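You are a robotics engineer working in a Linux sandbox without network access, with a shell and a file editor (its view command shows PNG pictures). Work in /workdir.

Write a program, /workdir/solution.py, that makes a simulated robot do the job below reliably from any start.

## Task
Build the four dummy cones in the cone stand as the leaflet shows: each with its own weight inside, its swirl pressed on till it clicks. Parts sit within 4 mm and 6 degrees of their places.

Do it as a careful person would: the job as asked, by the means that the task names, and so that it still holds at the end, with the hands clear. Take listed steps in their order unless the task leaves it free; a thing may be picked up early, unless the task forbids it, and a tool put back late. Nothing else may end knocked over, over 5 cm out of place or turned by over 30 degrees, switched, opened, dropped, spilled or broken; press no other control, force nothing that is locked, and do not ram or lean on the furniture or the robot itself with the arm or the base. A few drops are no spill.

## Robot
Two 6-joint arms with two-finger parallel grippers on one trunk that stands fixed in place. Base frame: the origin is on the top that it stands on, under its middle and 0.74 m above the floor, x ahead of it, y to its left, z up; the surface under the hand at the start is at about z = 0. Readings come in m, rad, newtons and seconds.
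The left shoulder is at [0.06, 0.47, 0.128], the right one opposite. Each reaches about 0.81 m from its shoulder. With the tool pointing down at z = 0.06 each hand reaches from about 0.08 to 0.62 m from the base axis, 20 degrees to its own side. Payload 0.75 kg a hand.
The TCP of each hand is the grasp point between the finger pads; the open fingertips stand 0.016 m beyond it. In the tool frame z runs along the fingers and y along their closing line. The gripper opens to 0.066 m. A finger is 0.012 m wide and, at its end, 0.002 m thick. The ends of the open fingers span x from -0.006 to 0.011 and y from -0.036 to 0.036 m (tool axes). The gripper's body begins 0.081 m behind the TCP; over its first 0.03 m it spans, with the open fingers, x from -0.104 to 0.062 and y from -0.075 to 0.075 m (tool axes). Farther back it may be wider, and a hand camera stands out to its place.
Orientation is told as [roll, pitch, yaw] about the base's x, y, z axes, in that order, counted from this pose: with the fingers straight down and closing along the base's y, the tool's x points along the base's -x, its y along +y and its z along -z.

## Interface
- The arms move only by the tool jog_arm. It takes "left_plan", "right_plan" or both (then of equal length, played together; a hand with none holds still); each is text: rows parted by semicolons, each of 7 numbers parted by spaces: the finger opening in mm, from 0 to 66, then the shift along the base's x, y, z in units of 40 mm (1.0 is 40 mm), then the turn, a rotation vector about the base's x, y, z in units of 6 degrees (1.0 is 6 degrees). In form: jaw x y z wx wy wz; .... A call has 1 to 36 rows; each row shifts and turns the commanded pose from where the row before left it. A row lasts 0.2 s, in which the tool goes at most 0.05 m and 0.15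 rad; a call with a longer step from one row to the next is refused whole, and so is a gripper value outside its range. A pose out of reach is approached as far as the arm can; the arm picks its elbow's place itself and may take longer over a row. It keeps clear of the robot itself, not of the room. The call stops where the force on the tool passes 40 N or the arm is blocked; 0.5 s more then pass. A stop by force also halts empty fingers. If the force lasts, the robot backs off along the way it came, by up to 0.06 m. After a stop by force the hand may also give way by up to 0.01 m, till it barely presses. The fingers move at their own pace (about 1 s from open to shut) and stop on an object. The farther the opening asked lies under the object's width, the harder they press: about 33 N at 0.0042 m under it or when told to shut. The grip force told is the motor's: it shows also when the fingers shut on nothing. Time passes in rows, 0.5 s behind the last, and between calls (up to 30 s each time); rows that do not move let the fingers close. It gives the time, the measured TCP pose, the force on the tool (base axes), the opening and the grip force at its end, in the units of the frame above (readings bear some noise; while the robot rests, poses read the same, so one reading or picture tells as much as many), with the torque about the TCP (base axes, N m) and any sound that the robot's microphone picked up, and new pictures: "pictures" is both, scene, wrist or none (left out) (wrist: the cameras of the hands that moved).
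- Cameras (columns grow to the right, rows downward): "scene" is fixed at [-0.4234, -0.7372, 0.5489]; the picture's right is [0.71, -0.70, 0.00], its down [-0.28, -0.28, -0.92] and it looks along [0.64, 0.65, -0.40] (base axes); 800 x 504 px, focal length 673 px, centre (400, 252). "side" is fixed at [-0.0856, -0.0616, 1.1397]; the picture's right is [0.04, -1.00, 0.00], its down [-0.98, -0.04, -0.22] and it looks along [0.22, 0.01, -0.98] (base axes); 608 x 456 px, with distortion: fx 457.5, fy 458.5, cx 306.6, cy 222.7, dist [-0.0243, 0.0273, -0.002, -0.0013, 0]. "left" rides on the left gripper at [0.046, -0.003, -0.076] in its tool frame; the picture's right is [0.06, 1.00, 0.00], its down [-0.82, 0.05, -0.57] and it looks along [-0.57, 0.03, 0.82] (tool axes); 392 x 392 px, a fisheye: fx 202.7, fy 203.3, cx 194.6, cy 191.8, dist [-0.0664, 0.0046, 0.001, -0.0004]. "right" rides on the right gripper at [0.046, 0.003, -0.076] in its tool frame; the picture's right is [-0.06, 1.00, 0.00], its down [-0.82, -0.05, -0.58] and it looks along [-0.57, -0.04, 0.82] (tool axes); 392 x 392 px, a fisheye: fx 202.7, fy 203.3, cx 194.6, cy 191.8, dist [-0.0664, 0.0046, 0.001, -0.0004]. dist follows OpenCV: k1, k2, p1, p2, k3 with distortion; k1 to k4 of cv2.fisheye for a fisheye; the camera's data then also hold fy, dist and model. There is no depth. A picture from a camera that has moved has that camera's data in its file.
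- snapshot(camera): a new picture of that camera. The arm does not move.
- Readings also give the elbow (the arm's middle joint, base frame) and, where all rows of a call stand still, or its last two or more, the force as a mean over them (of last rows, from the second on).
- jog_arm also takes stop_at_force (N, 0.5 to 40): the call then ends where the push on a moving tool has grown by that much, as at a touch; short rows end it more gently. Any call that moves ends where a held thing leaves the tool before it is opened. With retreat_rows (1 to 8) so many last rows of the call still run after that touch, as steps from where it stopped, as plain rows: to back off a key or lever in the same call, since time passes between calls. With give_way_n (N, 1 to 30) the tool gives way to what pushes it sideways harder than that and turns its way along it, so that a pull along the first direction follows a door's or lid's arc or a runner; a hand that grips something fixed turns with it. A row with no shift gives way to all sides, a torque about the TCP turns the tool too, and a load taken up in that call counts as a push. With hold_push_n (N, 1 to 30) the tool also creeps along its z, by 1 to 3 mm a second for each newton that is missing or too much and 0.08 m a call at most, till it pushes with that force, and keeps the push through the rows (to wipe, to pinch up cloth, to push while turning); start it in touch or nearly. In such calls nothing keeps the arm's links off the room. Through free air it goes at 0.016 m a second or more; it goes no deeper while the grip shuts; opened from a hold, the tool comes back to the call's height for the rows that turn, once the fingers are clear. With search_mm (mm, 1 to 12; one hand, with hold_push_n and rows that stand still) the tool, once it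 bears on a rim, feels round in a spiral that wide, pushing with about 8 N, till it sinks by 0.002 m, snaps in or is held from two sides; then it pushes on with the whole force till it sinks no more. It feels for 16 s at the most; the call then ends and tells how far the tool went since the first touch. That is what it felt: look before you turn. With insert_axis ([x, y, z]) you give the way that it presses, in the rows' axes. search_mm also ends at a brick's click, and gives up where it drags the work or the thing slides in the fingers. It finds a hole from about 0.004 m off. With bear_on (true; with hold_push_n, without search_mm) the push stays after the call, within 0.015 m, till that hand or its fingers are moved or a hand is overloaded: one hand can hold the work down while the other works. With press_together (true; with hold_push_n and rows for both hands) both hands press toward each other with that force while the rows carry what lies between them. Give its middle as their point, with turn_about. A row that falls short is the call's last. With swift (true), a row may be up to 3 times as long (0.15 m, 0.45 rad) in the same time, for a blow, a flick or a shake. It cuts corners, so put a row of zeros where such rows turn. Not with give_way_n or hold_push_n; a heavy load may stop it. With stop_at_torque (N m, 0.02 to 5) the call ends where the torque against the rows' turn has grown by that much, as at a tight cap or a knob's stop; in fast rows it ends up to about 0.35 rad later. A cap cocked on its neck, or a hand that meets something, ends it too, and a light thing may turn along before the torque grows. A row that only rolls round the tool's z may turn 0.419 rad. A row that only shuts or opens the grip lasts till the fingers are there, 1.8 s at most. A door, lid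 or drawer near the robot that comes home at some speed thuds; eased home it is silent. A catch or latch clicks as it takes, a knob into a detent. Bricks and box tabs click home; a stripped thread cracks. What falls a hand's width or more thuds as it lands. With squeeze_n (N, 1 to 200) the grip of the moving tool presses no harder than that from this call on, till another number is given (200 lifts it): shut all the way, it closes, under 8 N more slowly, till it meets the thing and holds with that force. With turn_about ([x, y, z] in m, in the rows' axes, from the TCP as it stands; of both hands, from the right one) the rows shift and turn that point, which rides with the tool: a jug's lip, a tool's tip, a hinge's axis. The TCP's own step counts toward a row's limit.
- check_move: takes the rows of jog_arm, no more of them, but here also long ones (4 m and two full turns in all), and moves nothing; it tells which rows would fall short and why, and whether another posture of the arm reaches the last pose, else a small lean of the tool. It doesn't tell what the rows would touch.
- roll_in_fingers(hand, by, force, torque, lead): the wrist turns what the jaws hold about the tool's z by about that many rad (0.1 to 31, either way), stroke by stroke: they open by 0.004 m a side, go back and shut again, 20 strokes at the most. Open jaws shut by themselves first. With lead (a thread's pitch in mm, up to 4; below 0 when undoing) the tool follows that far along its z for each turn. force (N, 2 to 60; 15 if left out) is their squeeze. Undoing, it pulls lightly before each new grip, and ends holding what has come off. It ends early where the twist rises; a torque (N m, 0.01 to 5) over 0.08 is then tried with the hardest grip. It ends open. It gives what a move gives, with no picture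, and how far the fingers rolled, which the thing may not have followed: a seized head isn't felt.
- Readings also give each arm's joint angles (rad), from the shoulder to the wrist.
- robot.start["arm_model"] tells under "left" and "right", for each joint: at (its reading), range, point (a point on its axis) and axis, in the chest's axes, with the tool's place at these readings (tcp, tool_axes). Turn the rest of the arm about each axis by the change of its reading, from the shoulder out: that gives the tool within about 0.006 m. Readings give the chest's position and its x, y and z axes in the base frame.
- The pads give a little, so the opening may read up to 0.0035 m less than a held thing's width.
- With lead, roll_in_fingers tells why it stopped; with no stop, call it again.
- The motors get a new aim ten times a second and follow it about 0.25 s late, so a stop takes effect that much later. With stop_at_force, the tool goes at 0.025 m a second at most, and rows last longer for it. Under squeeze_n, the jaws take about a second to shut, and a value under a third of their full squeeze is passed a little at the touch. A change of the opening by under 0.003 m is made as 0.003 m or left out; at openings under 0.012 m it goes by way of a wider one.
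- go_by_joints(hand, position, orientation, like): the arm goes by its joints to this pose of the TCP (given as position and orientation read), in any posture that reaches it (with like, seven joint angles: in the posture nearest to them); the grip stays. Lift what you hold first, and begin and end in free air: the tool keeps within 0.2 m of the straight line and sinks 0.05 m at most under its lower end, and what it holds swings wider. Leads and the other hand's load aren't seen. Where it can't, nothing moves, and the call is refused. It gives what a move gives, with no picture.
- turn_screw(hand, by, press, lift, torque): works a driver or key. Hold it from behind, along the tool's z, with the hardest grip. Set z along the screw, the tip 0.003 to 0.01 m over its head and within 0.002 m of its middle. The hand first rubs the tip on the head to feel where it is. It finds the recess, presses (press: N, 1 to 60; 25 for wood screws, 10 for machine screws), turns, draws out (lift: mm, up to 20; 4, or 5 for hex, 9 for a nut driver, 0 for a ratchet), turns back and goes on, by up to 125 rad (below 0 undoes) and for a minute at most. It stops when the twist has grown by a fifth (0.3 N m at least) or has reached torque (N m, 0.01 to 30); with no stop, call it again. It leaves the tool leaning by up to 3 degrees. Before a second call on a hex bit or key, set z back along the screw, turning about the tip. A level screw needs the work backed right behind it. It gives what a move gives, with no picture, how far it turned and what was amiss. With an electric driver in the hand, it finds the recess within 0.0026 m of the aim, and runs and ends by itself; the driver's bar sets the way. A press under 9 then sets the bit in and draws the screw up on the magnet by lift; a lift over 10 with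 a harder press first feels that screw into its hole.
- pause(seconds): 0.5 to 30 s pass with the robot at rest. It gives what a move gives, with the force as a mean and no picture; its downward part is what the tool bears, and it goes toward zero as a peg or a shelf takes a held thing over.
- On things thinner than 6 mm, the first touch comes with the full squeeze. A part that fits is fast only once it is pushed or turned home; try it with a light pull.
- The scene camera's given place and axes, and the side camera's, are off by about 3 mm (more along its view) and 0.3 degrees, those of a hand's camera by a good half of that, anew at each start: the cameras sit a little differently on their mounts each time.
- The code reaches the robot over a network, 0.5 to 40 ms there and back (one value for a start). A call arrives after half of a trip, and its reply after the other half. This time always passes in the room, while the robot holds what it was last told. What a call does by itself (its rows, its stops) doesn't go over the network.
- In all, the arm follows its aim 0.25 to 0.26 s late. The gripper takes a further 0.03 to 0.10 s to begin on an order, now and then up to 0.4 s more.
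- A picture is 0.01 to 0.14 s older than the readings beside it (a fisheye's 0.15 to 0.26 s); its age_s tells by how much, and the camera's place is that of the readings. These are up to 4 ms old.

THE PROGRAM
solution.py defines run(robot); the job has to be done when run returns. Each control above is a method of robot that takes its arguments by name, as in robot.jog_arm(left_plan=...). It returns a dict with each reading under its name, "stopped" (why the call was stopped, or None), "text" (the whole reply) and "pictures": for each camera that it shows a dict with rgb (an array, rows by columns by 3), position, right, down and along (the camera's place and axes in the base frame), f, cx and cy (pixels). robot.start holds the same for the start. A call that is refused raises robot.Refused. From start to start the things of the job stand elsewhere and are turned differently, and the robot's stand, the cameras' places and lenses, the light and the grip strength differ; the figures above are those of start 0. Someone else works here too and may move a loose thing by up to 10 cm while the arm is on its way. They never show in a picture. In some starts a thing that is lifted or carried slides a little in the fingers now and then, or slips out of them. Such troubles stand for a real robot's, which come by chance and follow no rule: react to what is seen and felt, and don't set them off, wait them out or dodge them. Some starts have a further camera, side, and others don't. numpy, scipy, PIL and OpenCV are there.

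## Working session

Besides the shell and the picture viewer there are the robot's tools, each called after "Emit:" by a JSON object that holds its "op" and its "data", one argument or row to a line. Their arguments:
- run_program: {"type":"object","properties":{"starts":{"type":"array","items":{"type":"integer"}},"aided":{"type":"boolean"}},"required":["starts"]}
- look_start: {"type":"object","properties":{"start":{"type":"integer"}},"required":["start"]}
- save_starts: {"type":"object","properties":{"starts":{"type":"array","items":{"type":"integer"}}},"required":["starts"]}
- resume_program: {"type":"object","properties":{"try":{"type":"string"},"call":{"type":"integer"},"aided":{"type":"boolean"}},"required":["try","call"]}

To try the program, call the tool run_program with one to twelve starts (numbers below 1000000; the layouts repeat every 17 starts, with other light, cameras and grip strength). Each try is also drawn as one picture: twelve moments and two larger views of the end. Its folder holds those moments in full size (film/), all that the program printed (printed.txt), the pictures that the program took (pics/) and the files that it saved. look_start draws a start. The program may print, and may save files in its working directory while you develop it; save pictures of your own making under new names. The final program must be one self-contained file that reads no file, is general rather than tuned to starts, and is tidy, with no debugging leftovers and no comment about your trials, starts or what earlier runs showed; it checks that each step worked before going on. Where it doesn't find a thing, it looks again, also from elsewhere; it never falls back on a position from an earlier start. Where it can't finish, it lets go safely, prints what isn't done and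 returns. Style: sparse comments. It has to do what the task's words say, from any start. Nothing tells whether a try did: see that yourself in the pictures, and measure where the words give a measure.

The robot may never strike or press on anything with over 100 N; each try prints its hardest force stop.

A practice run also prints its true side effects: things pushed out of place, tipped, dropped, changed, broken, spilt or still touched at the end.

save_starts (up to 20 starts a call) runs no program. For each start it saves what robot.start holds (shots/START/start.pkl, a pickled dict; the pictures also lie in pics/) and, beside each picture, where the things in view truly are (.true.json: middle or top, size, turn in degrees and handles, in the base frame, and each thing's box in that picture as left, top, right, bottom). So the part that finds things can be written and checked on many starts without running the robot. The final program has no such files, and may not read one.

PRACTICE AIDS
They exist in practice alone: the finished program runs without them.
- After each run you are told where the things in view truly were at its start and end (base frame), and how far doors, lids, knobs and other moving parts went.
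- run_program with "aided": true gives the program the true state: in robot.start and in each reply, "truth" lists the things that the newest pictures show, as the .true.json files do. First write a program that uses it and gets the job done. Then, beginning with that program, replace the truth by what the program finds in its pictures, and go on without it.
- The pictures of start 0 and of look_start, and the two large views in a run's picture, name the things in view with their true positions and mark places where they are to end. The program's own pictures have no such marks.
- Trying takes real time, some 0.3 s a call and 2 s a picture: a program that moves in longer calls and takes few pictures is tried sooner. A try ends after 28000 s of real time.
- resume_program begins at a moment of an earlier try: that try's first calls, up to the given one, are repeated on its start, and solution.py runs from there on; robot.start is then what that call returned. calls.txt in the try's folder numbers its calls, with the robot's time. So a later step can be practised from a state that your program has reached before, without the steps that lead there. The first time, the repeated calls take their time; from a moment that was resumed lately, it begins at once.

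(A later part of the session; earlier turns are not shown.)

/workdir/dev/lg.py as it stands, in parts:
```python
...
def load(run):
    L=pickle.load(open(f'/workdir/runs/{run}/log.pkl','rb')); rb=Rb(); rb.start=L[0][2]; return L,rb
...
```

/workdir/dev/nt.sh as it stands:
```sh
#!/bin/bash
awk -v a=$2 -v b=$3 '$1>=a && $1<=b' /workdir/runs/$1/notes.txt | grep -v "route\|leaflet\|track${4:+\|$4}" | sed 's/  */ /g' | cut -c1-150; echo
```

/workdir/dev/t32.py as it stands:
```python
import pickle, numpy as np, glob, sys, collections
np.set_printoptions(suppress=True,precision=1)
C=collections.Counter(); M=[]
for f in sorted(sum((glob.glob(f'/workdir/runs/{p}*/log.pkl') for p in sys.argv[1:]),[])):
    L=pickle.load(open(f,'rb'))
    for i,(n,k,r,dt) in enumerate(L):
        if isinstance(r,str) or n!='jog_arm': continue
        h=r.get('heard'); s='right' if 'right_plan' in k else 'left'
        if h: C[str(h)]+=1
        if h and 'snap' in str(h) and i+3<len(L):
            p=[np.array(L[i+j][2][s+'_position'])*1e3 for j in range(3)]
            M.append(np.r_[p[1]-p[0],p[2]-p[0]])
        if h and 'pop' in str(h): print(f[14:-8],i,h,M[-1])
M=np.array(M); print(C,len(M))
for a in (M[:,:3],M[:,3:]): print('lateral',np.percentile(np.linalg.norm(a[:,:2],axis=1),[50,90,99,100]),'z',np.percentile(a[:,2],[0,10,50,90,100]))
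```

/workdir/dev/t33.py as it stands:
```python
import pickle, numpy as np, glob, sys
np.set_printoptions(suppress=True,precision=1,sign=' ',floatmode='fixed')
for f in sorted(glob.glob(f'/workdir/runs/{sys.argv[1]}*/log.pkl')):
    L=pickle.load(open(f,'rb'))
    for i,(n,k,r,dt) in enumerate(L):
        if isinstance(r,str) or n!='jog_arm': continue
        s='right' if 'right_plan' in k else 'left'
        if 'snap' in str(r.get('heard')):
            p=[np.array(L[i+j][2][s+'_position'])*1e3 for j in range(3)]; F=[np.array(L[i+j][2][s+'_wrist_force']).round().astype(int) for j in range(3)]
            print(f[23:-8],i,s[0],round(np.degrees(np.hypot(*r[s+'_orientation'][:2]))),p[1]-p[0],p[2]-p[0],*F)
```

Emit:
{"op": "run_program", "data": {
  "starts": [100,101,102,103,104,114,116,2105,30106,400107,500108,999109]
}}

```text
start 100: the program ran to its end; ended at 445 s after 213 calls; force stops 0; side effects: none; picture: runs/025_start100/film.png
truly, at the start (base frame, m): dummy cone middle [0.145, 0.214, 0.038], turned 22.0 degrees; ballast weight middle [0.205, -0.08, 0.044], turned -90.0 degrees; dummy cone middle [0.188, 0.101, 0.038], turned -74.0 degrees; ballast weight middle [0.205, 0.04, 0.044], turned -90.0 degrees; dummy cone middle [0.294, 0.287, 0.038], turned -71.0 degrees; ballast weight middle [0.205, -0.14, 0.044], turned -90.0 degrees; dummy cone middle [0.36, 0.391, 0.038], turned 177.0 degrees; ballast weight middle [0.205, -0.02, 0.044], turned -90.0 degrees; dummy swirl middle [0.291, -0.375, 0.035], turned 8.0 degrees; dummy swirl middle [0.042, -0.21, 0.035], turned -54.0 degrees; dummy swirl middle [0.532, -0.32, 0.035], turned 104.0 degrees; dummy swirl middle [0.348, -0.478, 0.035], turned -21.0 degrees; leaflet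 middle [0.507, 0.056, 0.133], turned -81.0 degrees
truly, at the end (base frame, m): dummy cone middle [0.34, 0.07, 0.043], turned 39.0 degrees; ballast weight middle [0.34, 0.07, 0.049], turned -71.0 degrees; dummy cone middle [0.34, -0.089, 0.043], turned -89.0 degrees; ballast weight middle [0.339, -0.01, 0.049], turned -106.0 degrees; dummy cone middle [0.34, -0.17, 0.043], turned -150.0 degrees; ballast weight middle [0.34, -0.089, 0.049], turned -90.0 degrees; dummy cone middle [0.34, -0.01, 0.043], turned 132.0 degrees; ballast weight middle [0.341, -0.169, 0.049], turned -121.0 degrees; dummy swirl middle [0.34, 0.07, 0.108], turned 23.0 degrees; dummy swirl middle [0.34, -0.01, 0.108], turned -85.0 degrees; dummy swirl middle [0.34, -0.089, 0.108], turned 149.0 degrees; dummy swirl middle [0.34, -0.17, 0.108], turned 24.0 degrees
All four cones are built.

start 101: the program ran to its end; ended at 438 s after 205 calls; force stops 0; side effects: none; picture: runs/025_start101/film.png
truly, at the start (base frame, m): dummy cone middle [0.079, 0.3, 0.038], turned 111.0 degrees; ballast weight middle [0.155, -0.03, 0.044], turned -90.0 degrees; dummy cone middle [0.389, 0.082, 0.038], turned -63.0 degrees; ballast weight middle [0.155, 0.09, 0.044], turned -90.0 degrees; dummy cone middle [0.278, 0.392, 0.038], turned -15.0 degrees; ballast weight middle [0.155, -0.09, 0.044], turned -90.0 degrees; dummy cone middle [0.372, 0.26, 0.038], turned -119.0 degrees; ballast weight middle [0.155, 0.03, 0.044], turned -90.0 degrees; dummy swirl middle [0.186, -0.269, 0.035], turned -76.0 degrees; dummy swirl middle [0.311, -0.418, 0.035], turned -137.0 degrees; dummy swirl middle [0.368, -0.281, 0.035], turned 131.0 degrees; dummy swirl middle [0.071, -0.134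, 0.035], turned 163.0 degrees; leaflet middle [0.55, 0.016, 0.133], turned -88.0 degrees
truly, at the end (base frame, m): dummy cone middle [0.29, 0.12, 0.043], turned 141.0 degrees; ballast weight middle [0.289, 0.12, 0.049], turned -75.0 degrees; dummy cone middle [0.29, -0.119, 0.043], turned -92.0 degrees; ballast weight middle [0.289, 0.04, 0.049], turned -75.0 degrees; dummy cone middle [0.29, -0.04, 0.043], turned -63.0 degrees; ballast weight middle [0.29, -0.041, 0.049], turned -106.0 degrees; dummy cone middle [0.29, 0.04, 0.043], turned -165.0 degrees; ballast weight middle [0.291, -0.12, 0.049], turned -105.0 degrees; dummy swirl middle [0.289, 0.12, 0.108], turned -15.0 degrees; dummy swirl middle [0.29, 0.04, 0.108], turned -92.0 degrees; dummy swirl middle [0.29, -0.04, 0.108], turned 161.0 degrees; dummy swirl middle [0.29, -0.119, 0.108], turned 148.0 degrees
All four cones are built.

start 102: the program ran to its end; ended at 413 s after 202 calls; force stops 0; side effects: none; picture: runs/025_start102/film.png
truly, at the start (base frame, m): dummy cone middle [0.172, 0.286, 0.038], turned 152.0 degrees; ballast weight middle [0.105, -0.03, 0.044], turned -90.0 degrees; dummy cone middle [0.02, 0.132, 0.038], turned 28.0 degrees; ballast weight middle [0.105, 0.09, 0.044], turned -90.0 degrees; dummy cone middle [0.024, 0.253, 0.038], turned 25.0 degrees; ballast weight middle [0.105, -0.09, 0.044], turned -90.0 degrees; dummy cone middle [0.135, 0.188, 0.038], turned -63.0 degrees; ballast weight middle [0.105, 0.03, 0.044], turned -90.0 degrees; dummy swirl middle [0.124, -0.27, 0.035], turned 35.0 degrees; dummy swirl middle [0.092, -0.167, 0.035], turned -178.0 degrees; dummy swirl middle [0.345, -0.146, 0.035], turned -160.0 degrees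; dummy swirl middle [0.262, -0.376, 0.035], turned -30.0 degrees
truly, at the end (base frame, m): dummy cone middle [0.241, -0.04, 0.043], turned 136.0 degrees; ballast weight middle [0.239, 0.119, 0.049], turned -45.0 degrees; dummy cone middle [0.24, 0.12, 0.043], turned 43.0 degrees; ballast weight middle [0.239, 0.039, 0.049], turned -75.0 degrees; dummy cone middle [0.24, -0.121, 0.043], turned 54.0 degrees; ballast weight middle [0.241, -0.04, 0.049], turned -105.0 degrees; dummy cone middle [0.239, 0.04, 0.043], turned -63.0 degrees; ballast weight middle [0.24, -0.121, 0.049], turned -92.0 degrees; dummy swirl middle [0.24, 0.12, 0.108], turned 35.0 degrees; dummy swirl middle [0.239, 0.04, 0.108], turned 166.0 degrees; dummy swirl middle [0.241, -0.04, 0.108], turned -130.0 degrees; dummy swirl middle [0.24, -0.121, 0.108], turned -2.0 degrees
All four cones are built.

start 103: the program ran to its end; ended at 457 s after 221 calls; force stops 0; side effects: none; picture: runs/025_start103/film.png
truly, at the start (base frame, m): dummy cone middle [0.384, 0.307, 0.038], turned 45.0 degrees; ballast weight middle [0.255, 0.07, 0.044], turned -90.0 degrees; dummy cone middle [0.247, 0.365, 0.038], turned -86.0 degrees; ballast weight middle [0.255, 0.19, 0.044], turned -90.0 degrees; dummy cone middle [0.469, 0.212, 0.038], turned 61.0 degrees; ballast weight middle [0.255, 0.01, 0.044], turned -90.0 degrees; dummy cone middle [0.45, 0.117, 0.038], turned -113.0 degrees; ballast weight middle [0.255, 0.13, 0.044], turned -90.0 degrees; dummy swirl middle [0.205, -0.279, 0.035], turned 35.0 degrees; dummy swirl middle [0.411, -0.324, 0.035], turned 161.0 degrees; dummy swirl middle [0.49, -0.142, 0.035], turned 44.0 degrees; dummy swirl middle [0.16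, 0.031, 0.035], turned -170.0 degrees; leaflet middle [0.665, 0.098, 0.133], turned -90.0 degrees
truly, at the end (base frame, m): dummy cone middle [0.391, 0.22, 0.043], turned 27.0 degrees; ballast weight middle [0.391, 0.219, 0.049], turned -62.0 degrees; dummy cone middle [0.39, 0.139, 0.043], turned -96.0 degrees; ballast weight middle [0.391, 0.139, 0.049], turned -75.0 degrees; dummy cone middle [0.39, -0.02, 0.043], turned 32.0 degrees; ballast weight middle [0.39, 0.06, 0.049], turned -76.0 degrees; dummy cone middle [0.39, 0.06, 0.043], turned -113.0 degrees; ballast weight middle [0.39, -0.021, 0.049], turned -89.0 degrees; dummy swirl middle [0.391, 0.22, 0.108], turned 141.0 degrees; dummy swirl middle [0.39, 0.139, 0.108], turned -125.0 degrees; dummy swirl middle [0.39, 0.06, 0.108], turned 74.0 degrees; dummy swirl middle [0.39, -0.02, 0.108], turned 175.0 degrees
All four cones are built.

start 104: the program ran to its end; ended at 596 s after 287 calls; force stops 0; side effects: none; picture: runs/025_start104/film.png
truly, at the start (base frame, m): dummy cone middle [0.288, 0.166, 0.038], turned 6.0 degrees; ballast weight middle [0.255, -0.13, 0.044], turned -90.0 degrees; dummy cone middle [0.151, 0.043, 0.038], turned 106.0 degrees; ballast weight middle [0.255, -0.01, 0.044], turned -90.0 degrees; dummy cone middle [0.476, -0.042, 0.038], turned 166.0 degrees; ballast weight middle [0.255, -0.19, 0.044], turned -90.0 degrees; dummy cone middle [0.473, 0.165, 0.038], turned -26.0 degrees; ballast weight middle [0.255, -0.07, 0.044], turned -90.0 degrees; dummy swirl middle [0.346, -0.345, 0.035], turned -164.0 degrees; dummy swirl middle [0.097, -0.264, 0.035], turned 131.0 degrees; dummy swirl middle [0.481, -0.167, 0.035], turned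 -101.0 degrees; dummy swirl middle [0.203, -0.447, 0.035], turned 120.0 degrees; leaflet middle [0.645, -0.129, 0.133], turned -91.0 degrees
truly, at the end (base frame, m): dummy cone middle [0.391, -0.14, 0.043], turned -37.0 degrees; ballast weight middle [0.39, 0.02, 0.049], turned -87.0 degrees; dummy cone middle [0.39, 0.02, 0.043], turned 123.0 degrees; ballast weight middle [0.39, -0.061, 0.049], turned -105.0 degrees; dummy cone middle [0.39, -0.061, 0.043], turned 165.0 degrees; ballast weight middle [0.391, -0.139, 0.049], turned -105.0 degrees; dummy cone middle [0.39, -0.219, 0.043], turned 5.0 degrees; ballast weight middle [0.39, -0.219, 0.049], turned -119.0 degrees; dummy swirl middle [0.39, 0.02, 0.108], turned -135.0 degrees; dummy swirl middle [0.39, -0.061, 0.108], turned 100.0 degrees; dummy swirl middle [0.391, -0.14, 0.108], turned -86.0 degrees; dummy swirl middle [0.39, -0.219, 0.108], turned 152.0 degrees
All four cones are built.

start 114: the program ran to its end; ended at 448 s after 228 calls; force stops 0; side effects: none; picture: runs/025_start114/film.png
truly, at the start (base frame, m): dummy cone middle [0.069, 0.307, 0.038], turned -163.0 degrees; ballast weight middle [0.105, 0.02, 0.044], turned -90.0 degrees; dummy cone middle [0.233, 0.319, 0.038], turned -83.0 degrees; ballast weight middle [0.105, 0.14, 0.044], turned -90.0 degrees; dummy cone middle [0.37, 0.259, 0.038], turned -144.0 degrees; ballast weight middle [0.105, -0.04, 0.044], turned -90.0 degrees; dummy cone middle [0.348, 0.367, 0.038], turned 166.0 degrees; ballast weight middle [0.105, 0.08, 0.044], turned -90.0 degrees; dummy swirl middle [0.272, -0.212, 0.035], turned -63.0 degrees; dummy swirl middle [0.267, -0.413, 0.035], turned 155.0 degrees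; dummy swirl middle [0.006, -0.322, 0.035], turned -108.0 degrees; dummy swirl middle [0.095, -0.135, 0.035], turned 94.0 degrees; leaflet middle [0.506, -0.009, 0.133], turned -87.0 degrees
truly, at the end (base frame, m): dummy cone middle [0.24, 0.17, 0.043], turned -135.0 degrees; ballast weight middle [0.24, 0.171, 0.049], turned -61.0 degrees; dummy cone middle [0.239, 0.09, 0.043], turned -99.0 degrees; ballast weight middle [0.239, 0.09, 0.049], turned -76.0 degrees; dummy cone middle [0.24, -0.07, 0.043], turned 173.0 degrees; ballast weight middle [0.24, 0.01, 0.049], turned -76.0 degrees; dummy cone middle [0.24, 0.011, 0.043], turned 103.0 degrees; ballast weight middle [0.239, -0.071, 0.049], turned -120.0 degrees; dummy swirl middle [0.24, 0.17, 0.108], turned -95.0 degrees; dummy swirl middle [0.239, 0.09, 0.108], turned -145.0 degrees; dummy swirl middle [0.24, 0.011, 0.108], turned -78.0 degrees; dummy swirl middle [0.24, -0.07, 0.108], turned 64.0 degrees
All four cones are built.

start 116: the program ran to its end; ended at 519 s after 256 calls; force stops 0; side effects: none; picture: runs/025_start116/film.png
truly, at the start (base frame, m): dummy cone middle [0.214, 0.284, 0.038], turned 71.0 degrees; ballast weight middle [0.255, -0.03, 0.044], turned -90.0 degrees; dummy cone middle [0.502, 0.065, 0.038], turned 104.0 degrees; ballast weight middle [0.255, 0.09, 0.044], turned -90.0 degrees; dummy cone middle [0.143, 0.085, 0.038], turned -12.0 degrees; ballast weight middle [0.255, -0.09, 0.044], turned -90.0 degrees; dummy cone middle [0.351, 0.284, 0.038], turned -145.0 degrees; ballast weight middle [0.255, 0.03, 0.044], turned -90.0 degrees; dummy swirl middle [0.132, -0.345, 0.035], turned -16.0 degrees; dummy swirl middle [0.284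, -0.242, 0.035], turned 100.0 degrees; dummy swirl middle [0.496, -0.209, 0.035], turned -105.0 degrees; dummy swirl middle [0.146, -0.229, 0.035], turned -100.0 degrees; leaflet middle [0.655, -0.082, 0.133], turned -92.0 degrees
truly, at the end (base frame, m): dummy cone middle [0.389, -0.12, 0.043], turned 9.0 degrees; ballast weight middle [0.39, 0.12, 0.049], turned -62.0 degrees; dummy cone middle [0.39, 0.12, 0.043], turned 100.0 degrees; ballast weight middle [0.39, 0.04, 0.049], turned -73.0 degrees; dummy cone middle [0.39, -0.039, 0.043], turned -43.0 degrees; ballast weight middle [0.39, -0.039, 0.049], turned -91.0 degrees; dummy cone middle [0.39, 0.04, 0.043], turned -155.0 degrees; ballast weight middle [0.389, -0.12, 0.049], turned -120.0 degrees; dummy swirl middle [0.39, 0.12, 0.108], turned 29.0 degrees; dummy swirl middle [0.39, 0.04, 0.108], turned 131.0 degrees; dummy swirl middle [0.39, -0.039, 0.108], turned -90.0 degrees; dummy swirl middle [0.39, -0.12, 0.108], turned -130.0 degrees
All four cones are built.

start 2105: the program ran to its end; ended at 512 s after 244 calls; force stops 0; side effects: none; picture: runs/025_start2105/film.png
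truly, at the start (base frame, m): dummy cone middle [0.214, 0.284, 0.038], turned 71.0 degrees; ballast weight middle [0.255, -0.03, 0.044], turned -90.0 degrees; dummy cone middle [0.502, 0.065, 0.038], turned 104.0 degrees; ballast weight middle [0.255, 0.09, 0.044], turned -90.0 degrees; dummy cone middle [0.143, 0.085, 0.038], turned -12.0 degrees; ballast weight middle [0.255, -0.09, 0.044], turned -90.0 degrees; dummy cone middle [0.351, 0.284, 0.038], turned -145.0 degrees; ballast weight middle [0.255, 0.03, 0.044], turned -90.0 degrees; dummy swirl middle [0.132, -0.345, 0.035], turned -16.0 degrees; dummy swirl middle [0.284, -0.242, 0.035], turned 100.0 degrees; dummy swirl middle [0.496, -0.209, 0.035], turned -105.0 degrees; dummy swirl middle [0.146, -0.229, 0.035], turned -100.0 degrees; leaflet middle [0.655, -0.082, 0.133], turned -92.0 degrees
truly, at the end (base frame, m): dummy cone middle [0.39, -0.119, 0.043], turned 6.0 degrees; ballast weight middle [0.389, 0.119, 0.049], turned -60.0 degrees; dummy cone middle [0.389, 0.119, 0.043], turned 104.0 degrees; ballast weight middle [0.39, 0.04, 0.049], turned -74.0 degrees; dummy cone middle [0.39, -0.04, 0.043], turned -43.0 degrees; ballast weight middle [0.39, -0.041, 0.049], turned -105.0 degrees; dummy cone middle [0.39, 0.04, 0.043], turned -158.0 degrees; ballast weight middle [0.39, -0.119, 0.049], turned -120.0 degrees; dummy swirl middle [0.389, 0.119, 0.108], turned 29.0 degrees; dummy swirl middle [0.39, 0.04, 0.108], turned 100.0 degrees; dummy swirl middle [0.39, -0.04, 0.108], turned -75.0 degrees; dummy swirl middle [0.39, -0.119, 0.108], turned -129.0 degrees
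All four cones are built.

start 30106: the program ran to its end; ended at 429 s after 198 calls; force stops 0; side effects: none; picture: runs/025_start30106/film.png
truly, at the start (base frame, m): dummy cone middle [0.079, 0.3, 0.038], turned 111.0 degrees; ballast weight middle [0.155, -0.03, 0.044], turned -90.0 degrees; dummy cone middle [0.389, 0.082, 0.038], turned -63.0 degrees; ballast weight middle [0.155, 0.09, 0.044], turned -90.0 degrees; dummy cone middle [0.278, 0.392, 0.038], turned -15.0 degrees; ballast weight middle [0.155, -0.09, 0.044], turned -90.0 degrees; dummy cone middle [0.372, 0.26, 0.038], turned -119.0 degrees; ballast weight middle [0.155, 0.03, 0.044], turned -90.0 degrees; dummy swirl middle [0.186, -0.269, 0.035], turned -76.0 degrees; dummy swirl middle [0.311, -0.418, 0.035], turned -137.0 degrees; dummy swirl middle [0.368, -0.281, 0.035], turned 131.0 degrees; dummy swirl middle [0.071, -0.134, 0.035], turned 163.0 degrees; leaflet middle [0.55, 0.016, 0.133], turned -88.0 degrees
truly, at the end (base frame, m): dummy cone middle [0.289, 0.12, 0.043], turned 142.0 degrees; ballast weight middle [0.29, 0.12, 0.049], turned -74.0 degrees; dummy cone middle [0.29, -0.119, 0.043], turned -90.0 degrees; ballast weight middle [0.29, 0.039, 0.049], turned -72.0 degrees; dummy cone middle [0.29, 0.04, 0.043], turned -59.0 degrees; ballast weight middle [0.291, -0.04, 0.049], turned -105.0 degrees; dummy cone middle [0.29, -0.04, 0.043], turned -149.0 degrees; ballast weight middle [0.29, -0.119, 0.049], turned -106.0 degrees; dummy swirl middle [0.289, 0.12, 0.108], turned -106.0 degrees; dummy swirl middle [0.29, 0.04, 0.108], turned -92.0 degrees; dummy swirl middle [0.29, -0.04, 0.108], turned 161.0 degrees; dummy swirl middle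 [0.29, -0.119, 0.108], turned 147.0 degrees
All four cones are built.

start 400107: the program ran to its end; ended at 484 s after 228 calls; force stops 0; side effects: none; picture: runs/025_start400107/film.png
truly, at the start (base frame, m): dummy cone middle [0.069, 0.307, 0.038], turned -163.0 degrees; ballast weight middle [0.105, 0.02, 0.044], turned -90.0 degrees; dummy cone middle [0.233, 0.319, 0.038], turned -83.0 degrees; ballast weight middle [0.105, 0.14, 0.044], turned -90.0 degrees; dummy cone middle [0.37, 0.259, 0.038], turned -144.0 degrees; ballast weight middle [0.105, -0.04, 0.044], turned -90.0 degrees; dummy cone middle [0.348, 0.367, 0.038], turned 166.0 degrees; ballast weight middle [0.105, 0.08, 0.044], turned -90.0 degrees; dummy swirl middle [0.272, -0.212, 0.035], turned -63.0 degrees; dummy swirl middle [0.267, -0.413, 0.035], turned 155.0 degrees; dummy swirl middle [0.006, -0.322, 0.035], turned -108.0 degrees; dummy swirl middle [0.095, -0.135, 0.035], turned 94.0 degrees
truly, at the end (base frame, m): dummy cone middle [0.24, 0.17, 0.043], turned -120.0 degrees; ballast weight middle [0.24, 0.17, 0.049], turned -60.0 degrees; dummy cone middle [0.239, 0.089, 0.043], turned -100.0 degrees; ballast weight middle [0.24, 0.089, 0.049], turned -82.0 degrees; dummy cone middle [0.24, -0.069, 0.043], turned -179.0 degrees; ballast weight middle [0.239, 0.01, 0.049], turned -75.0 degrees; dummy cone middle [0.24, 0.01, 0.043], turned 108.0 degrees; ballast weight middle [0.24, -0.069, 0.049], turned -120.0 degrees; dummy swirl middle [0.24, 0.17, 0.108], turned -93.0 degrees; dummy swirl middle [0.239, 0.089, 0.108], turned -139.0 degrees; dummy swirl middle [0.24, 0.01, 0.108], turned -78.0 degrees; dummy swirl middle [0.24, -0.069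, 0.108], turned 64.0 degrees
All four cones are built.

start 500108: the program ran to its end; ended at 463 s after 234 calls; force stops 0; side effects: none; picture: runs/025_start500108/film.png
truly, at the start (base frame, m): dummy cone middle [0.288, 0.166, 0.038], turned 6.0 degrees; ballast weight middle [0.255, -0.13, 0.044], turned -90.0 degrees; dummy cone middle [0.151, 0.043, 0.038], turned 106.0 degrees; ballast weight middle [0.255, -0.01, 0.044], turned -90.0 degrees; dummy cone middle [0.476, -0.042, 0.038], turned 166.0 degrees; ballast weight middle [0.255, -0.19, 0.044], turned -90.0 degrees; dummy cone middle [0.473, 0.165, 0.038], turned -26.0 degrees; ballast weight middle [0.255, -0.07, 0.044], turned -90.0 degrees; dummy swirl middle [0.346, -0.346, 0.035], turned -164.0 degrees; dummy swirl middle [0.097, -0.264, 0.035], turned 131.0 degrees; dummy swirl middle [0.481, -0.167, 0.035], turned -101.0 degrees; dummy swirl middle [0.203, -0.447, 0.035], turned 119.0 degrees; leaflet middle [0.645, -0.129, 0.133], turned -91.0 degrees
truly, at the end (base frame, m): dummy cone middle [0.391, -0.22, 0.043], turned -39.0 degrees; ballast weight middle [0.39, 0.019, 0.049], turned -89.0 degrees; dummy cone middle [0.39, 0.02, 0.043], turned 124.0 degrees; ballast weight middle [0.389, -0.061, 0.049], turned -104.0 degrees; dummy cone middle [0.389, -0.061, 0.043], turned 166.0 degrees; ballast weight middle [0.389, -0.139, 0.049], turned -105.0 degrees; dummy cone middle [0.39, -0.14, 0.043], turned -100.0 degrees; ballast weight middle [0.391, -0.219, 0.049], turned -120.0 degrees; dummy swirl middle [0.39, 0.02, 0.108], turned -134.0 degrees; dummy swirl middle [0.389, -0.061, 0.108], turned 101.0 degrees; dummy swirl middle [0.39, -0.14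, 0.108], turned -86.0 degrees; dummy swirl middle [0.391, -0.22, 0.108], turned 150.0 degrees
All four cones are built.

start 999109: the program ran to its end; ended at 464 s after 236 calls; force stops 0; side effects: none; picture: runs/025_start999109/film.png
truly, at the start (base frame, m): dummy cone middle [0.288, 0.166, 0.038], turned 6.0 degrees; ballast weight middle [0.255, -0.13, 0.044], turned -90.0 degrees; dummy cone middle [0.151, 0.043, 0.038], turned 106.0 degrees; ballast weight middle [0.255, -0.01, 0.044], turned -90.0 degrees; dummy cone middle [0.476, -0.042, 0.038], turned 166.0 degrees; ballast weight middle [0.255, -0.19, 0.044], turned -90.0 degrees; dummy cone middle [0.473, 0.165, 0.038], turned -26.0 degrees; ballast weight middle [0.255, -0.07, 0.044], turned -90.0 degrees; dummy swirl middle [0.346, -0.346, 0.035], turned -164.0 degrees; dummy swirl middle [0.097, -0.264, 0.035], turned 131.0 degrees; dummy swirl middle [0.481, -0.167, 0.035], turned -101.0 degrees; dummy swirl middle [0.203, -0.447, 0.035], turned 119.0 degrees; leaflet middle [0.645, -0.129, 0.133], turned -91.0 degrees
truly, at the end (base frame, m): dummy cone middle [0.391, -0.22, 0.043], turned -38.0 degrees; ballast weight middle [0.39, 0.02, 0.049], turned -89.0 degrees; dummy cone middle [0.39, 0.02, 0.043], turned 122.0 degrees; ballast weight middle [0.389, -0.06, 0.049], turned -105.0 degrees; dummy cone middle [0.39, -0.06, 0.043], turned 168.0 degrees; ballast weight middle [0.389, -0.14, 0.049], turned -106.0 degrees; dummy cone middle [0.389, -0.14, 0.043], turned -91.0 degrees; ballast weight middle [0.391, -0.219, 0.049], turned -120.0 degrees; dummy swirl middle [0.39, 0.02, 0.108], turned -135.0 degrees; dummy swirl middle [0.39, -0.06, 0.108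], turned 101.0 degrees; dummy swirl middle [0.389, -0.14, 0.108], turned -85.0 degrees; dummy swirl middle [0.391, -0.22, 0.108], turned 149.0 degrees
All four cones are built.
```

```bash
cd /workdir/dev; rm -rf ../src_v4; cp -r ../src ../src_v4; python3 rep.py 025 | cut -c1-130; python3 t32.py 025
```

```text
== 025_start100 plans 14 push [27, 27, 20, 20] minshare hand 0.6 placed 0.82
   56 PLAN cone 3 2.6 left 0 [120. 60.] 
      58 SETBACK the cone is not where it was
   102 PLAN black 0 0.3 left 10 None 
      113 hold [ -3. -0.1 4.4 -14.1 20. 2.8] 0.0168 False
== 025_start101 plans 13 push [27, 27, 20, 20] minshare hand 0.69 placed 0.79
   31 PLAN cone 2 0.2 left 10 None 
      32 SETBACK the cone is not where it was
== 025_start102 plans 12 push [20, 27, 20, 20] minshare hand 0.62 placed 0.76
== 025_start103 plans 15 push [27, 27, 20, 12] minshare hand 0.82 placed 0.82
   177 PLAN pink 1 0.0 left 0 None 
      184 RETRY the left arm was stopped on its way stopped in row 6 (left hand): the held thing left the tool; the commanded pose
      184 SETBACK the left arm was stopped on its way ['stopped in row 6 (left hand): the held thing left the tool; the commanded 
      192 NOTE found pink bench None [ 10.6 105.1 35. ] 0
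     ! 184 stopped in row 6 (left hand): the held thing left the tool; the commanded pose is now the measured one
== 025_start104 plans 18 push [27, 33, 20, 20] minshare hand 0.59 placed 0.69
   14 PLAN cone 0 0.2 left 10 None 
      21 hold [ 1.1 -0.1 6.6 11.6 -10.9 -2. ] 0.0533 False
   45 PLAN cone 3 2.5 left 0 [180. -40.] 
      53 RETRY the left arm was stopped on its way stopped in row 6 (left hand): the held thing left the tool; the commanded pose 
      53 SETBACK the left arm was stopped on its way ['stopped in row 6 (left hand): the held thing left the tool; the commanded p
      61 NOTE found cone astray None [515.1 289.6 23. ] 80
   128 PLAN black 0 1.0 right 20 None 
      146 placed black 0 0.69 [ 0.3 -0. -0.4 1.2 5.1 0. ]
   247 PLAN brown 3 0.2 right -10 None 
      254 RETRY the right arm was stopped on its way stopped in row 5 (right hand): the held thing left the tool; the commanded po
      254 SETBACK the right arm was stopped on its way [None, 'stopped in row 5 (right hand): the held thing left the tool; the co
      258 NOTE found brown astray None [ 203. -444.8 34.4] 17
   258 PLAN brown 3 3.2 right -25 [ 140. -100.] 
      265 hold [-0.1 -0.1 2.7 -0.2 -3.5 -0.1] 0.0522 False
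     ! 53 stopped in row 6 (left hand): the held thing left the tool; the commanded pose is now the measured one
     ! 254 stopped in row 5 (right hand): the held thing left the tool; the commanded pose is now the measured one
== 025_start114 plans 13 push [20, 20, 27, 27] minshare hand 0.7 placed 0.73
== 025_start116 plans 15 push [39, 27, 27, 20] minshare hand 0.76 placed 0.82
== 025_start2105 plans 15 push [27, 20, 27, 20] minshare hand 0.65 placed 0.8
== 025_start30106 plans 12 push [27, 27, 20, 27] minshare hand 0.83 placed 0.81
   14 PLAN cone 3 1.4 left 25 None 
      22 hold [ -0.4 -0.1 -0.6 0.4 -58.9 -0.2] 0.0513 False
== 025_start400107 plans 14 push [12, 20, 20, 20] minshare hand 0.47 placed 0.75
   62 PLAN cone 0 0.0 left 0 None 
      65 SETBACK the cone is not where it was
   71 PLAN cone 0 0.0 left 0 None 
      79 hold [ -0. -0.1 5.2 5. -10.7 0.1] 0.0532 False
== 025_start500108 plans 14 push [33, 27, 20, 27] minshare hand 0.73 placed 0.8
== 025_start999109 plans 14 push [27, 20, 27, 20] minshare hand 0.73 placed 0.8
Counter({'snap': 48}) 48
lateral [0.1 0.4 0.7 0.9] z [-0.4 -0.1  0.   0.1  0.3]
lateral [0.4 1.2 2.9 3.4] z [-13.   -0.5   0.1   0.3   0.4]
```

```bash
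cd /workdir/dev; python3 t33.py 025 | awk '{print}' | grep -E "\-(1[0-9]|[2-9])\.[0-9]\]"
```

```text
30106 144 r 25 [ 0.2  0.0  0.1] [-0.6 -2.4 -3.5] [  4  10  20] [ 1  2  2] [ 2  5  2]
400107 178 r 14 [-0.1 -0.1  0.1] [ -1.3  -3.1 -13.0] [-3 -7 18] [-1 -4  6] [-1 -3  1]
```

```bash
cd /workdir/dev; ./nt.sh 025_start400107 170 182 | cut -c1-120; python3 - <<'EOF'
import pickle,numpy as np
L=pickle.load(open(f'/workdir/runs/025_start400107/log.pkl','rb'))
for i in range(171,182):
    n,k,r,dt=L[i]; s='right'; R=np.array([[float(x) for x in row.split()] for row in k[s+'_plan'].split(';')]); print(i,(R[:,1:4].sum(0)*40).round(1),r.get('heard'),r[s+'_position'],r[s+'_wrist_force'],r[s+'_grip_width'],r['stopped'])
EOF
```

```text
170 put cost 0.3436402508899544
171 like 0.76
172 like 0.97
172 settle 0 [0.9 1.4 5.5] [ 0.9 -0.3 0. ]
173 settle 1 [0.9 1.1 4.8] [ 0.8 -0.3 -0. ]
174 settle 2 [ 0.4 -0. 0.6] [ 0.3 -0.2 0.1]
175 down 4 True [ 1. 3.3 13.3 25.6 -5.7 0. ] [ 3.9 11. 4.4]
176 down 4 True [ 0.3 3.1 11.4 36.9 -14. -0. ] [ 1.7 6.3 16. ]
177 down 4 True [ -0.6 -1.7 -3. -11.8 2.3 -0. ] [-1.9 -5.4 9. ]
178 press 12 [ -0.4 -1.7 -0.3 -14.2 1. 0.5] [-2.8 -7.1 18.4] True
181 placed pink 1 0.88 [ 0. -1.2 0.9 -9.9 -9.4 -0. ]
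181 PLAN green 2 0.4 right -10 None 
182 sight green [ 10.9 -322.8 35.9] [ 99. 100.] 0
182 settle 0 [ 1. -0.6 -64.5] [-1.3 0.3 0.1]

171 [-23.8 502.   98.8] None [0.2508, 0.0888, 0.1415] [2.6, 5.9, 1.9] 0.0525 None
172 [ -8.5  -0.7 -15. ] None [0.2414, 0.0872, 0.1172] [5.1, 12.9, 0.6] 0.0526 None
173 [0.8 1.1 5.5] None [0.2413, 0.0874, 0.1179] [1.2, 0.7, -3.8] 0.0526 None
174 [0.9 0.9 4.8] None [0.2418, 0.0884, 0.1221] [0.3, 0.7, -2.1] 0.0526 None
175 [  0.4  -0.2 -18.5] None [0.2433, 0.0916, 0.1169] [3.9, 11.0, 4.4] 0.0525 None
176 [ -1.2  -4.  -40.1] None [0.2427, 0.0913, 0.1149] [1.7, 6.3, 16.0] 0.0525 None
177 [-0.2 -2.6 -8.7] None [0.2416, 0.0865, 0.1007] [-1.9, -5.4, 9.0] 0.0524 None
178 [ -0.8  -4.1 -19.2] snap [0.2418, 0.0865, 0.0994] [-2.8, -7.1, 18.4] 0.0524 None
179 [ 0.7  2.3 19.8] None [0.2417, 0.0864, 0.0995] [-1.0, -4.0, 6.2] 0.0524 None
180 [0. 0. 0.] None [0.2405, 0.0834, 0.0864] [-0.6, -2.7, 0.7] 0.0644 None
181 [ 0.4  1.7 48.9] None [0.24, 0.0831, 0.1263] [-2.7, -8.3, -2.8] 0.0644 None
```

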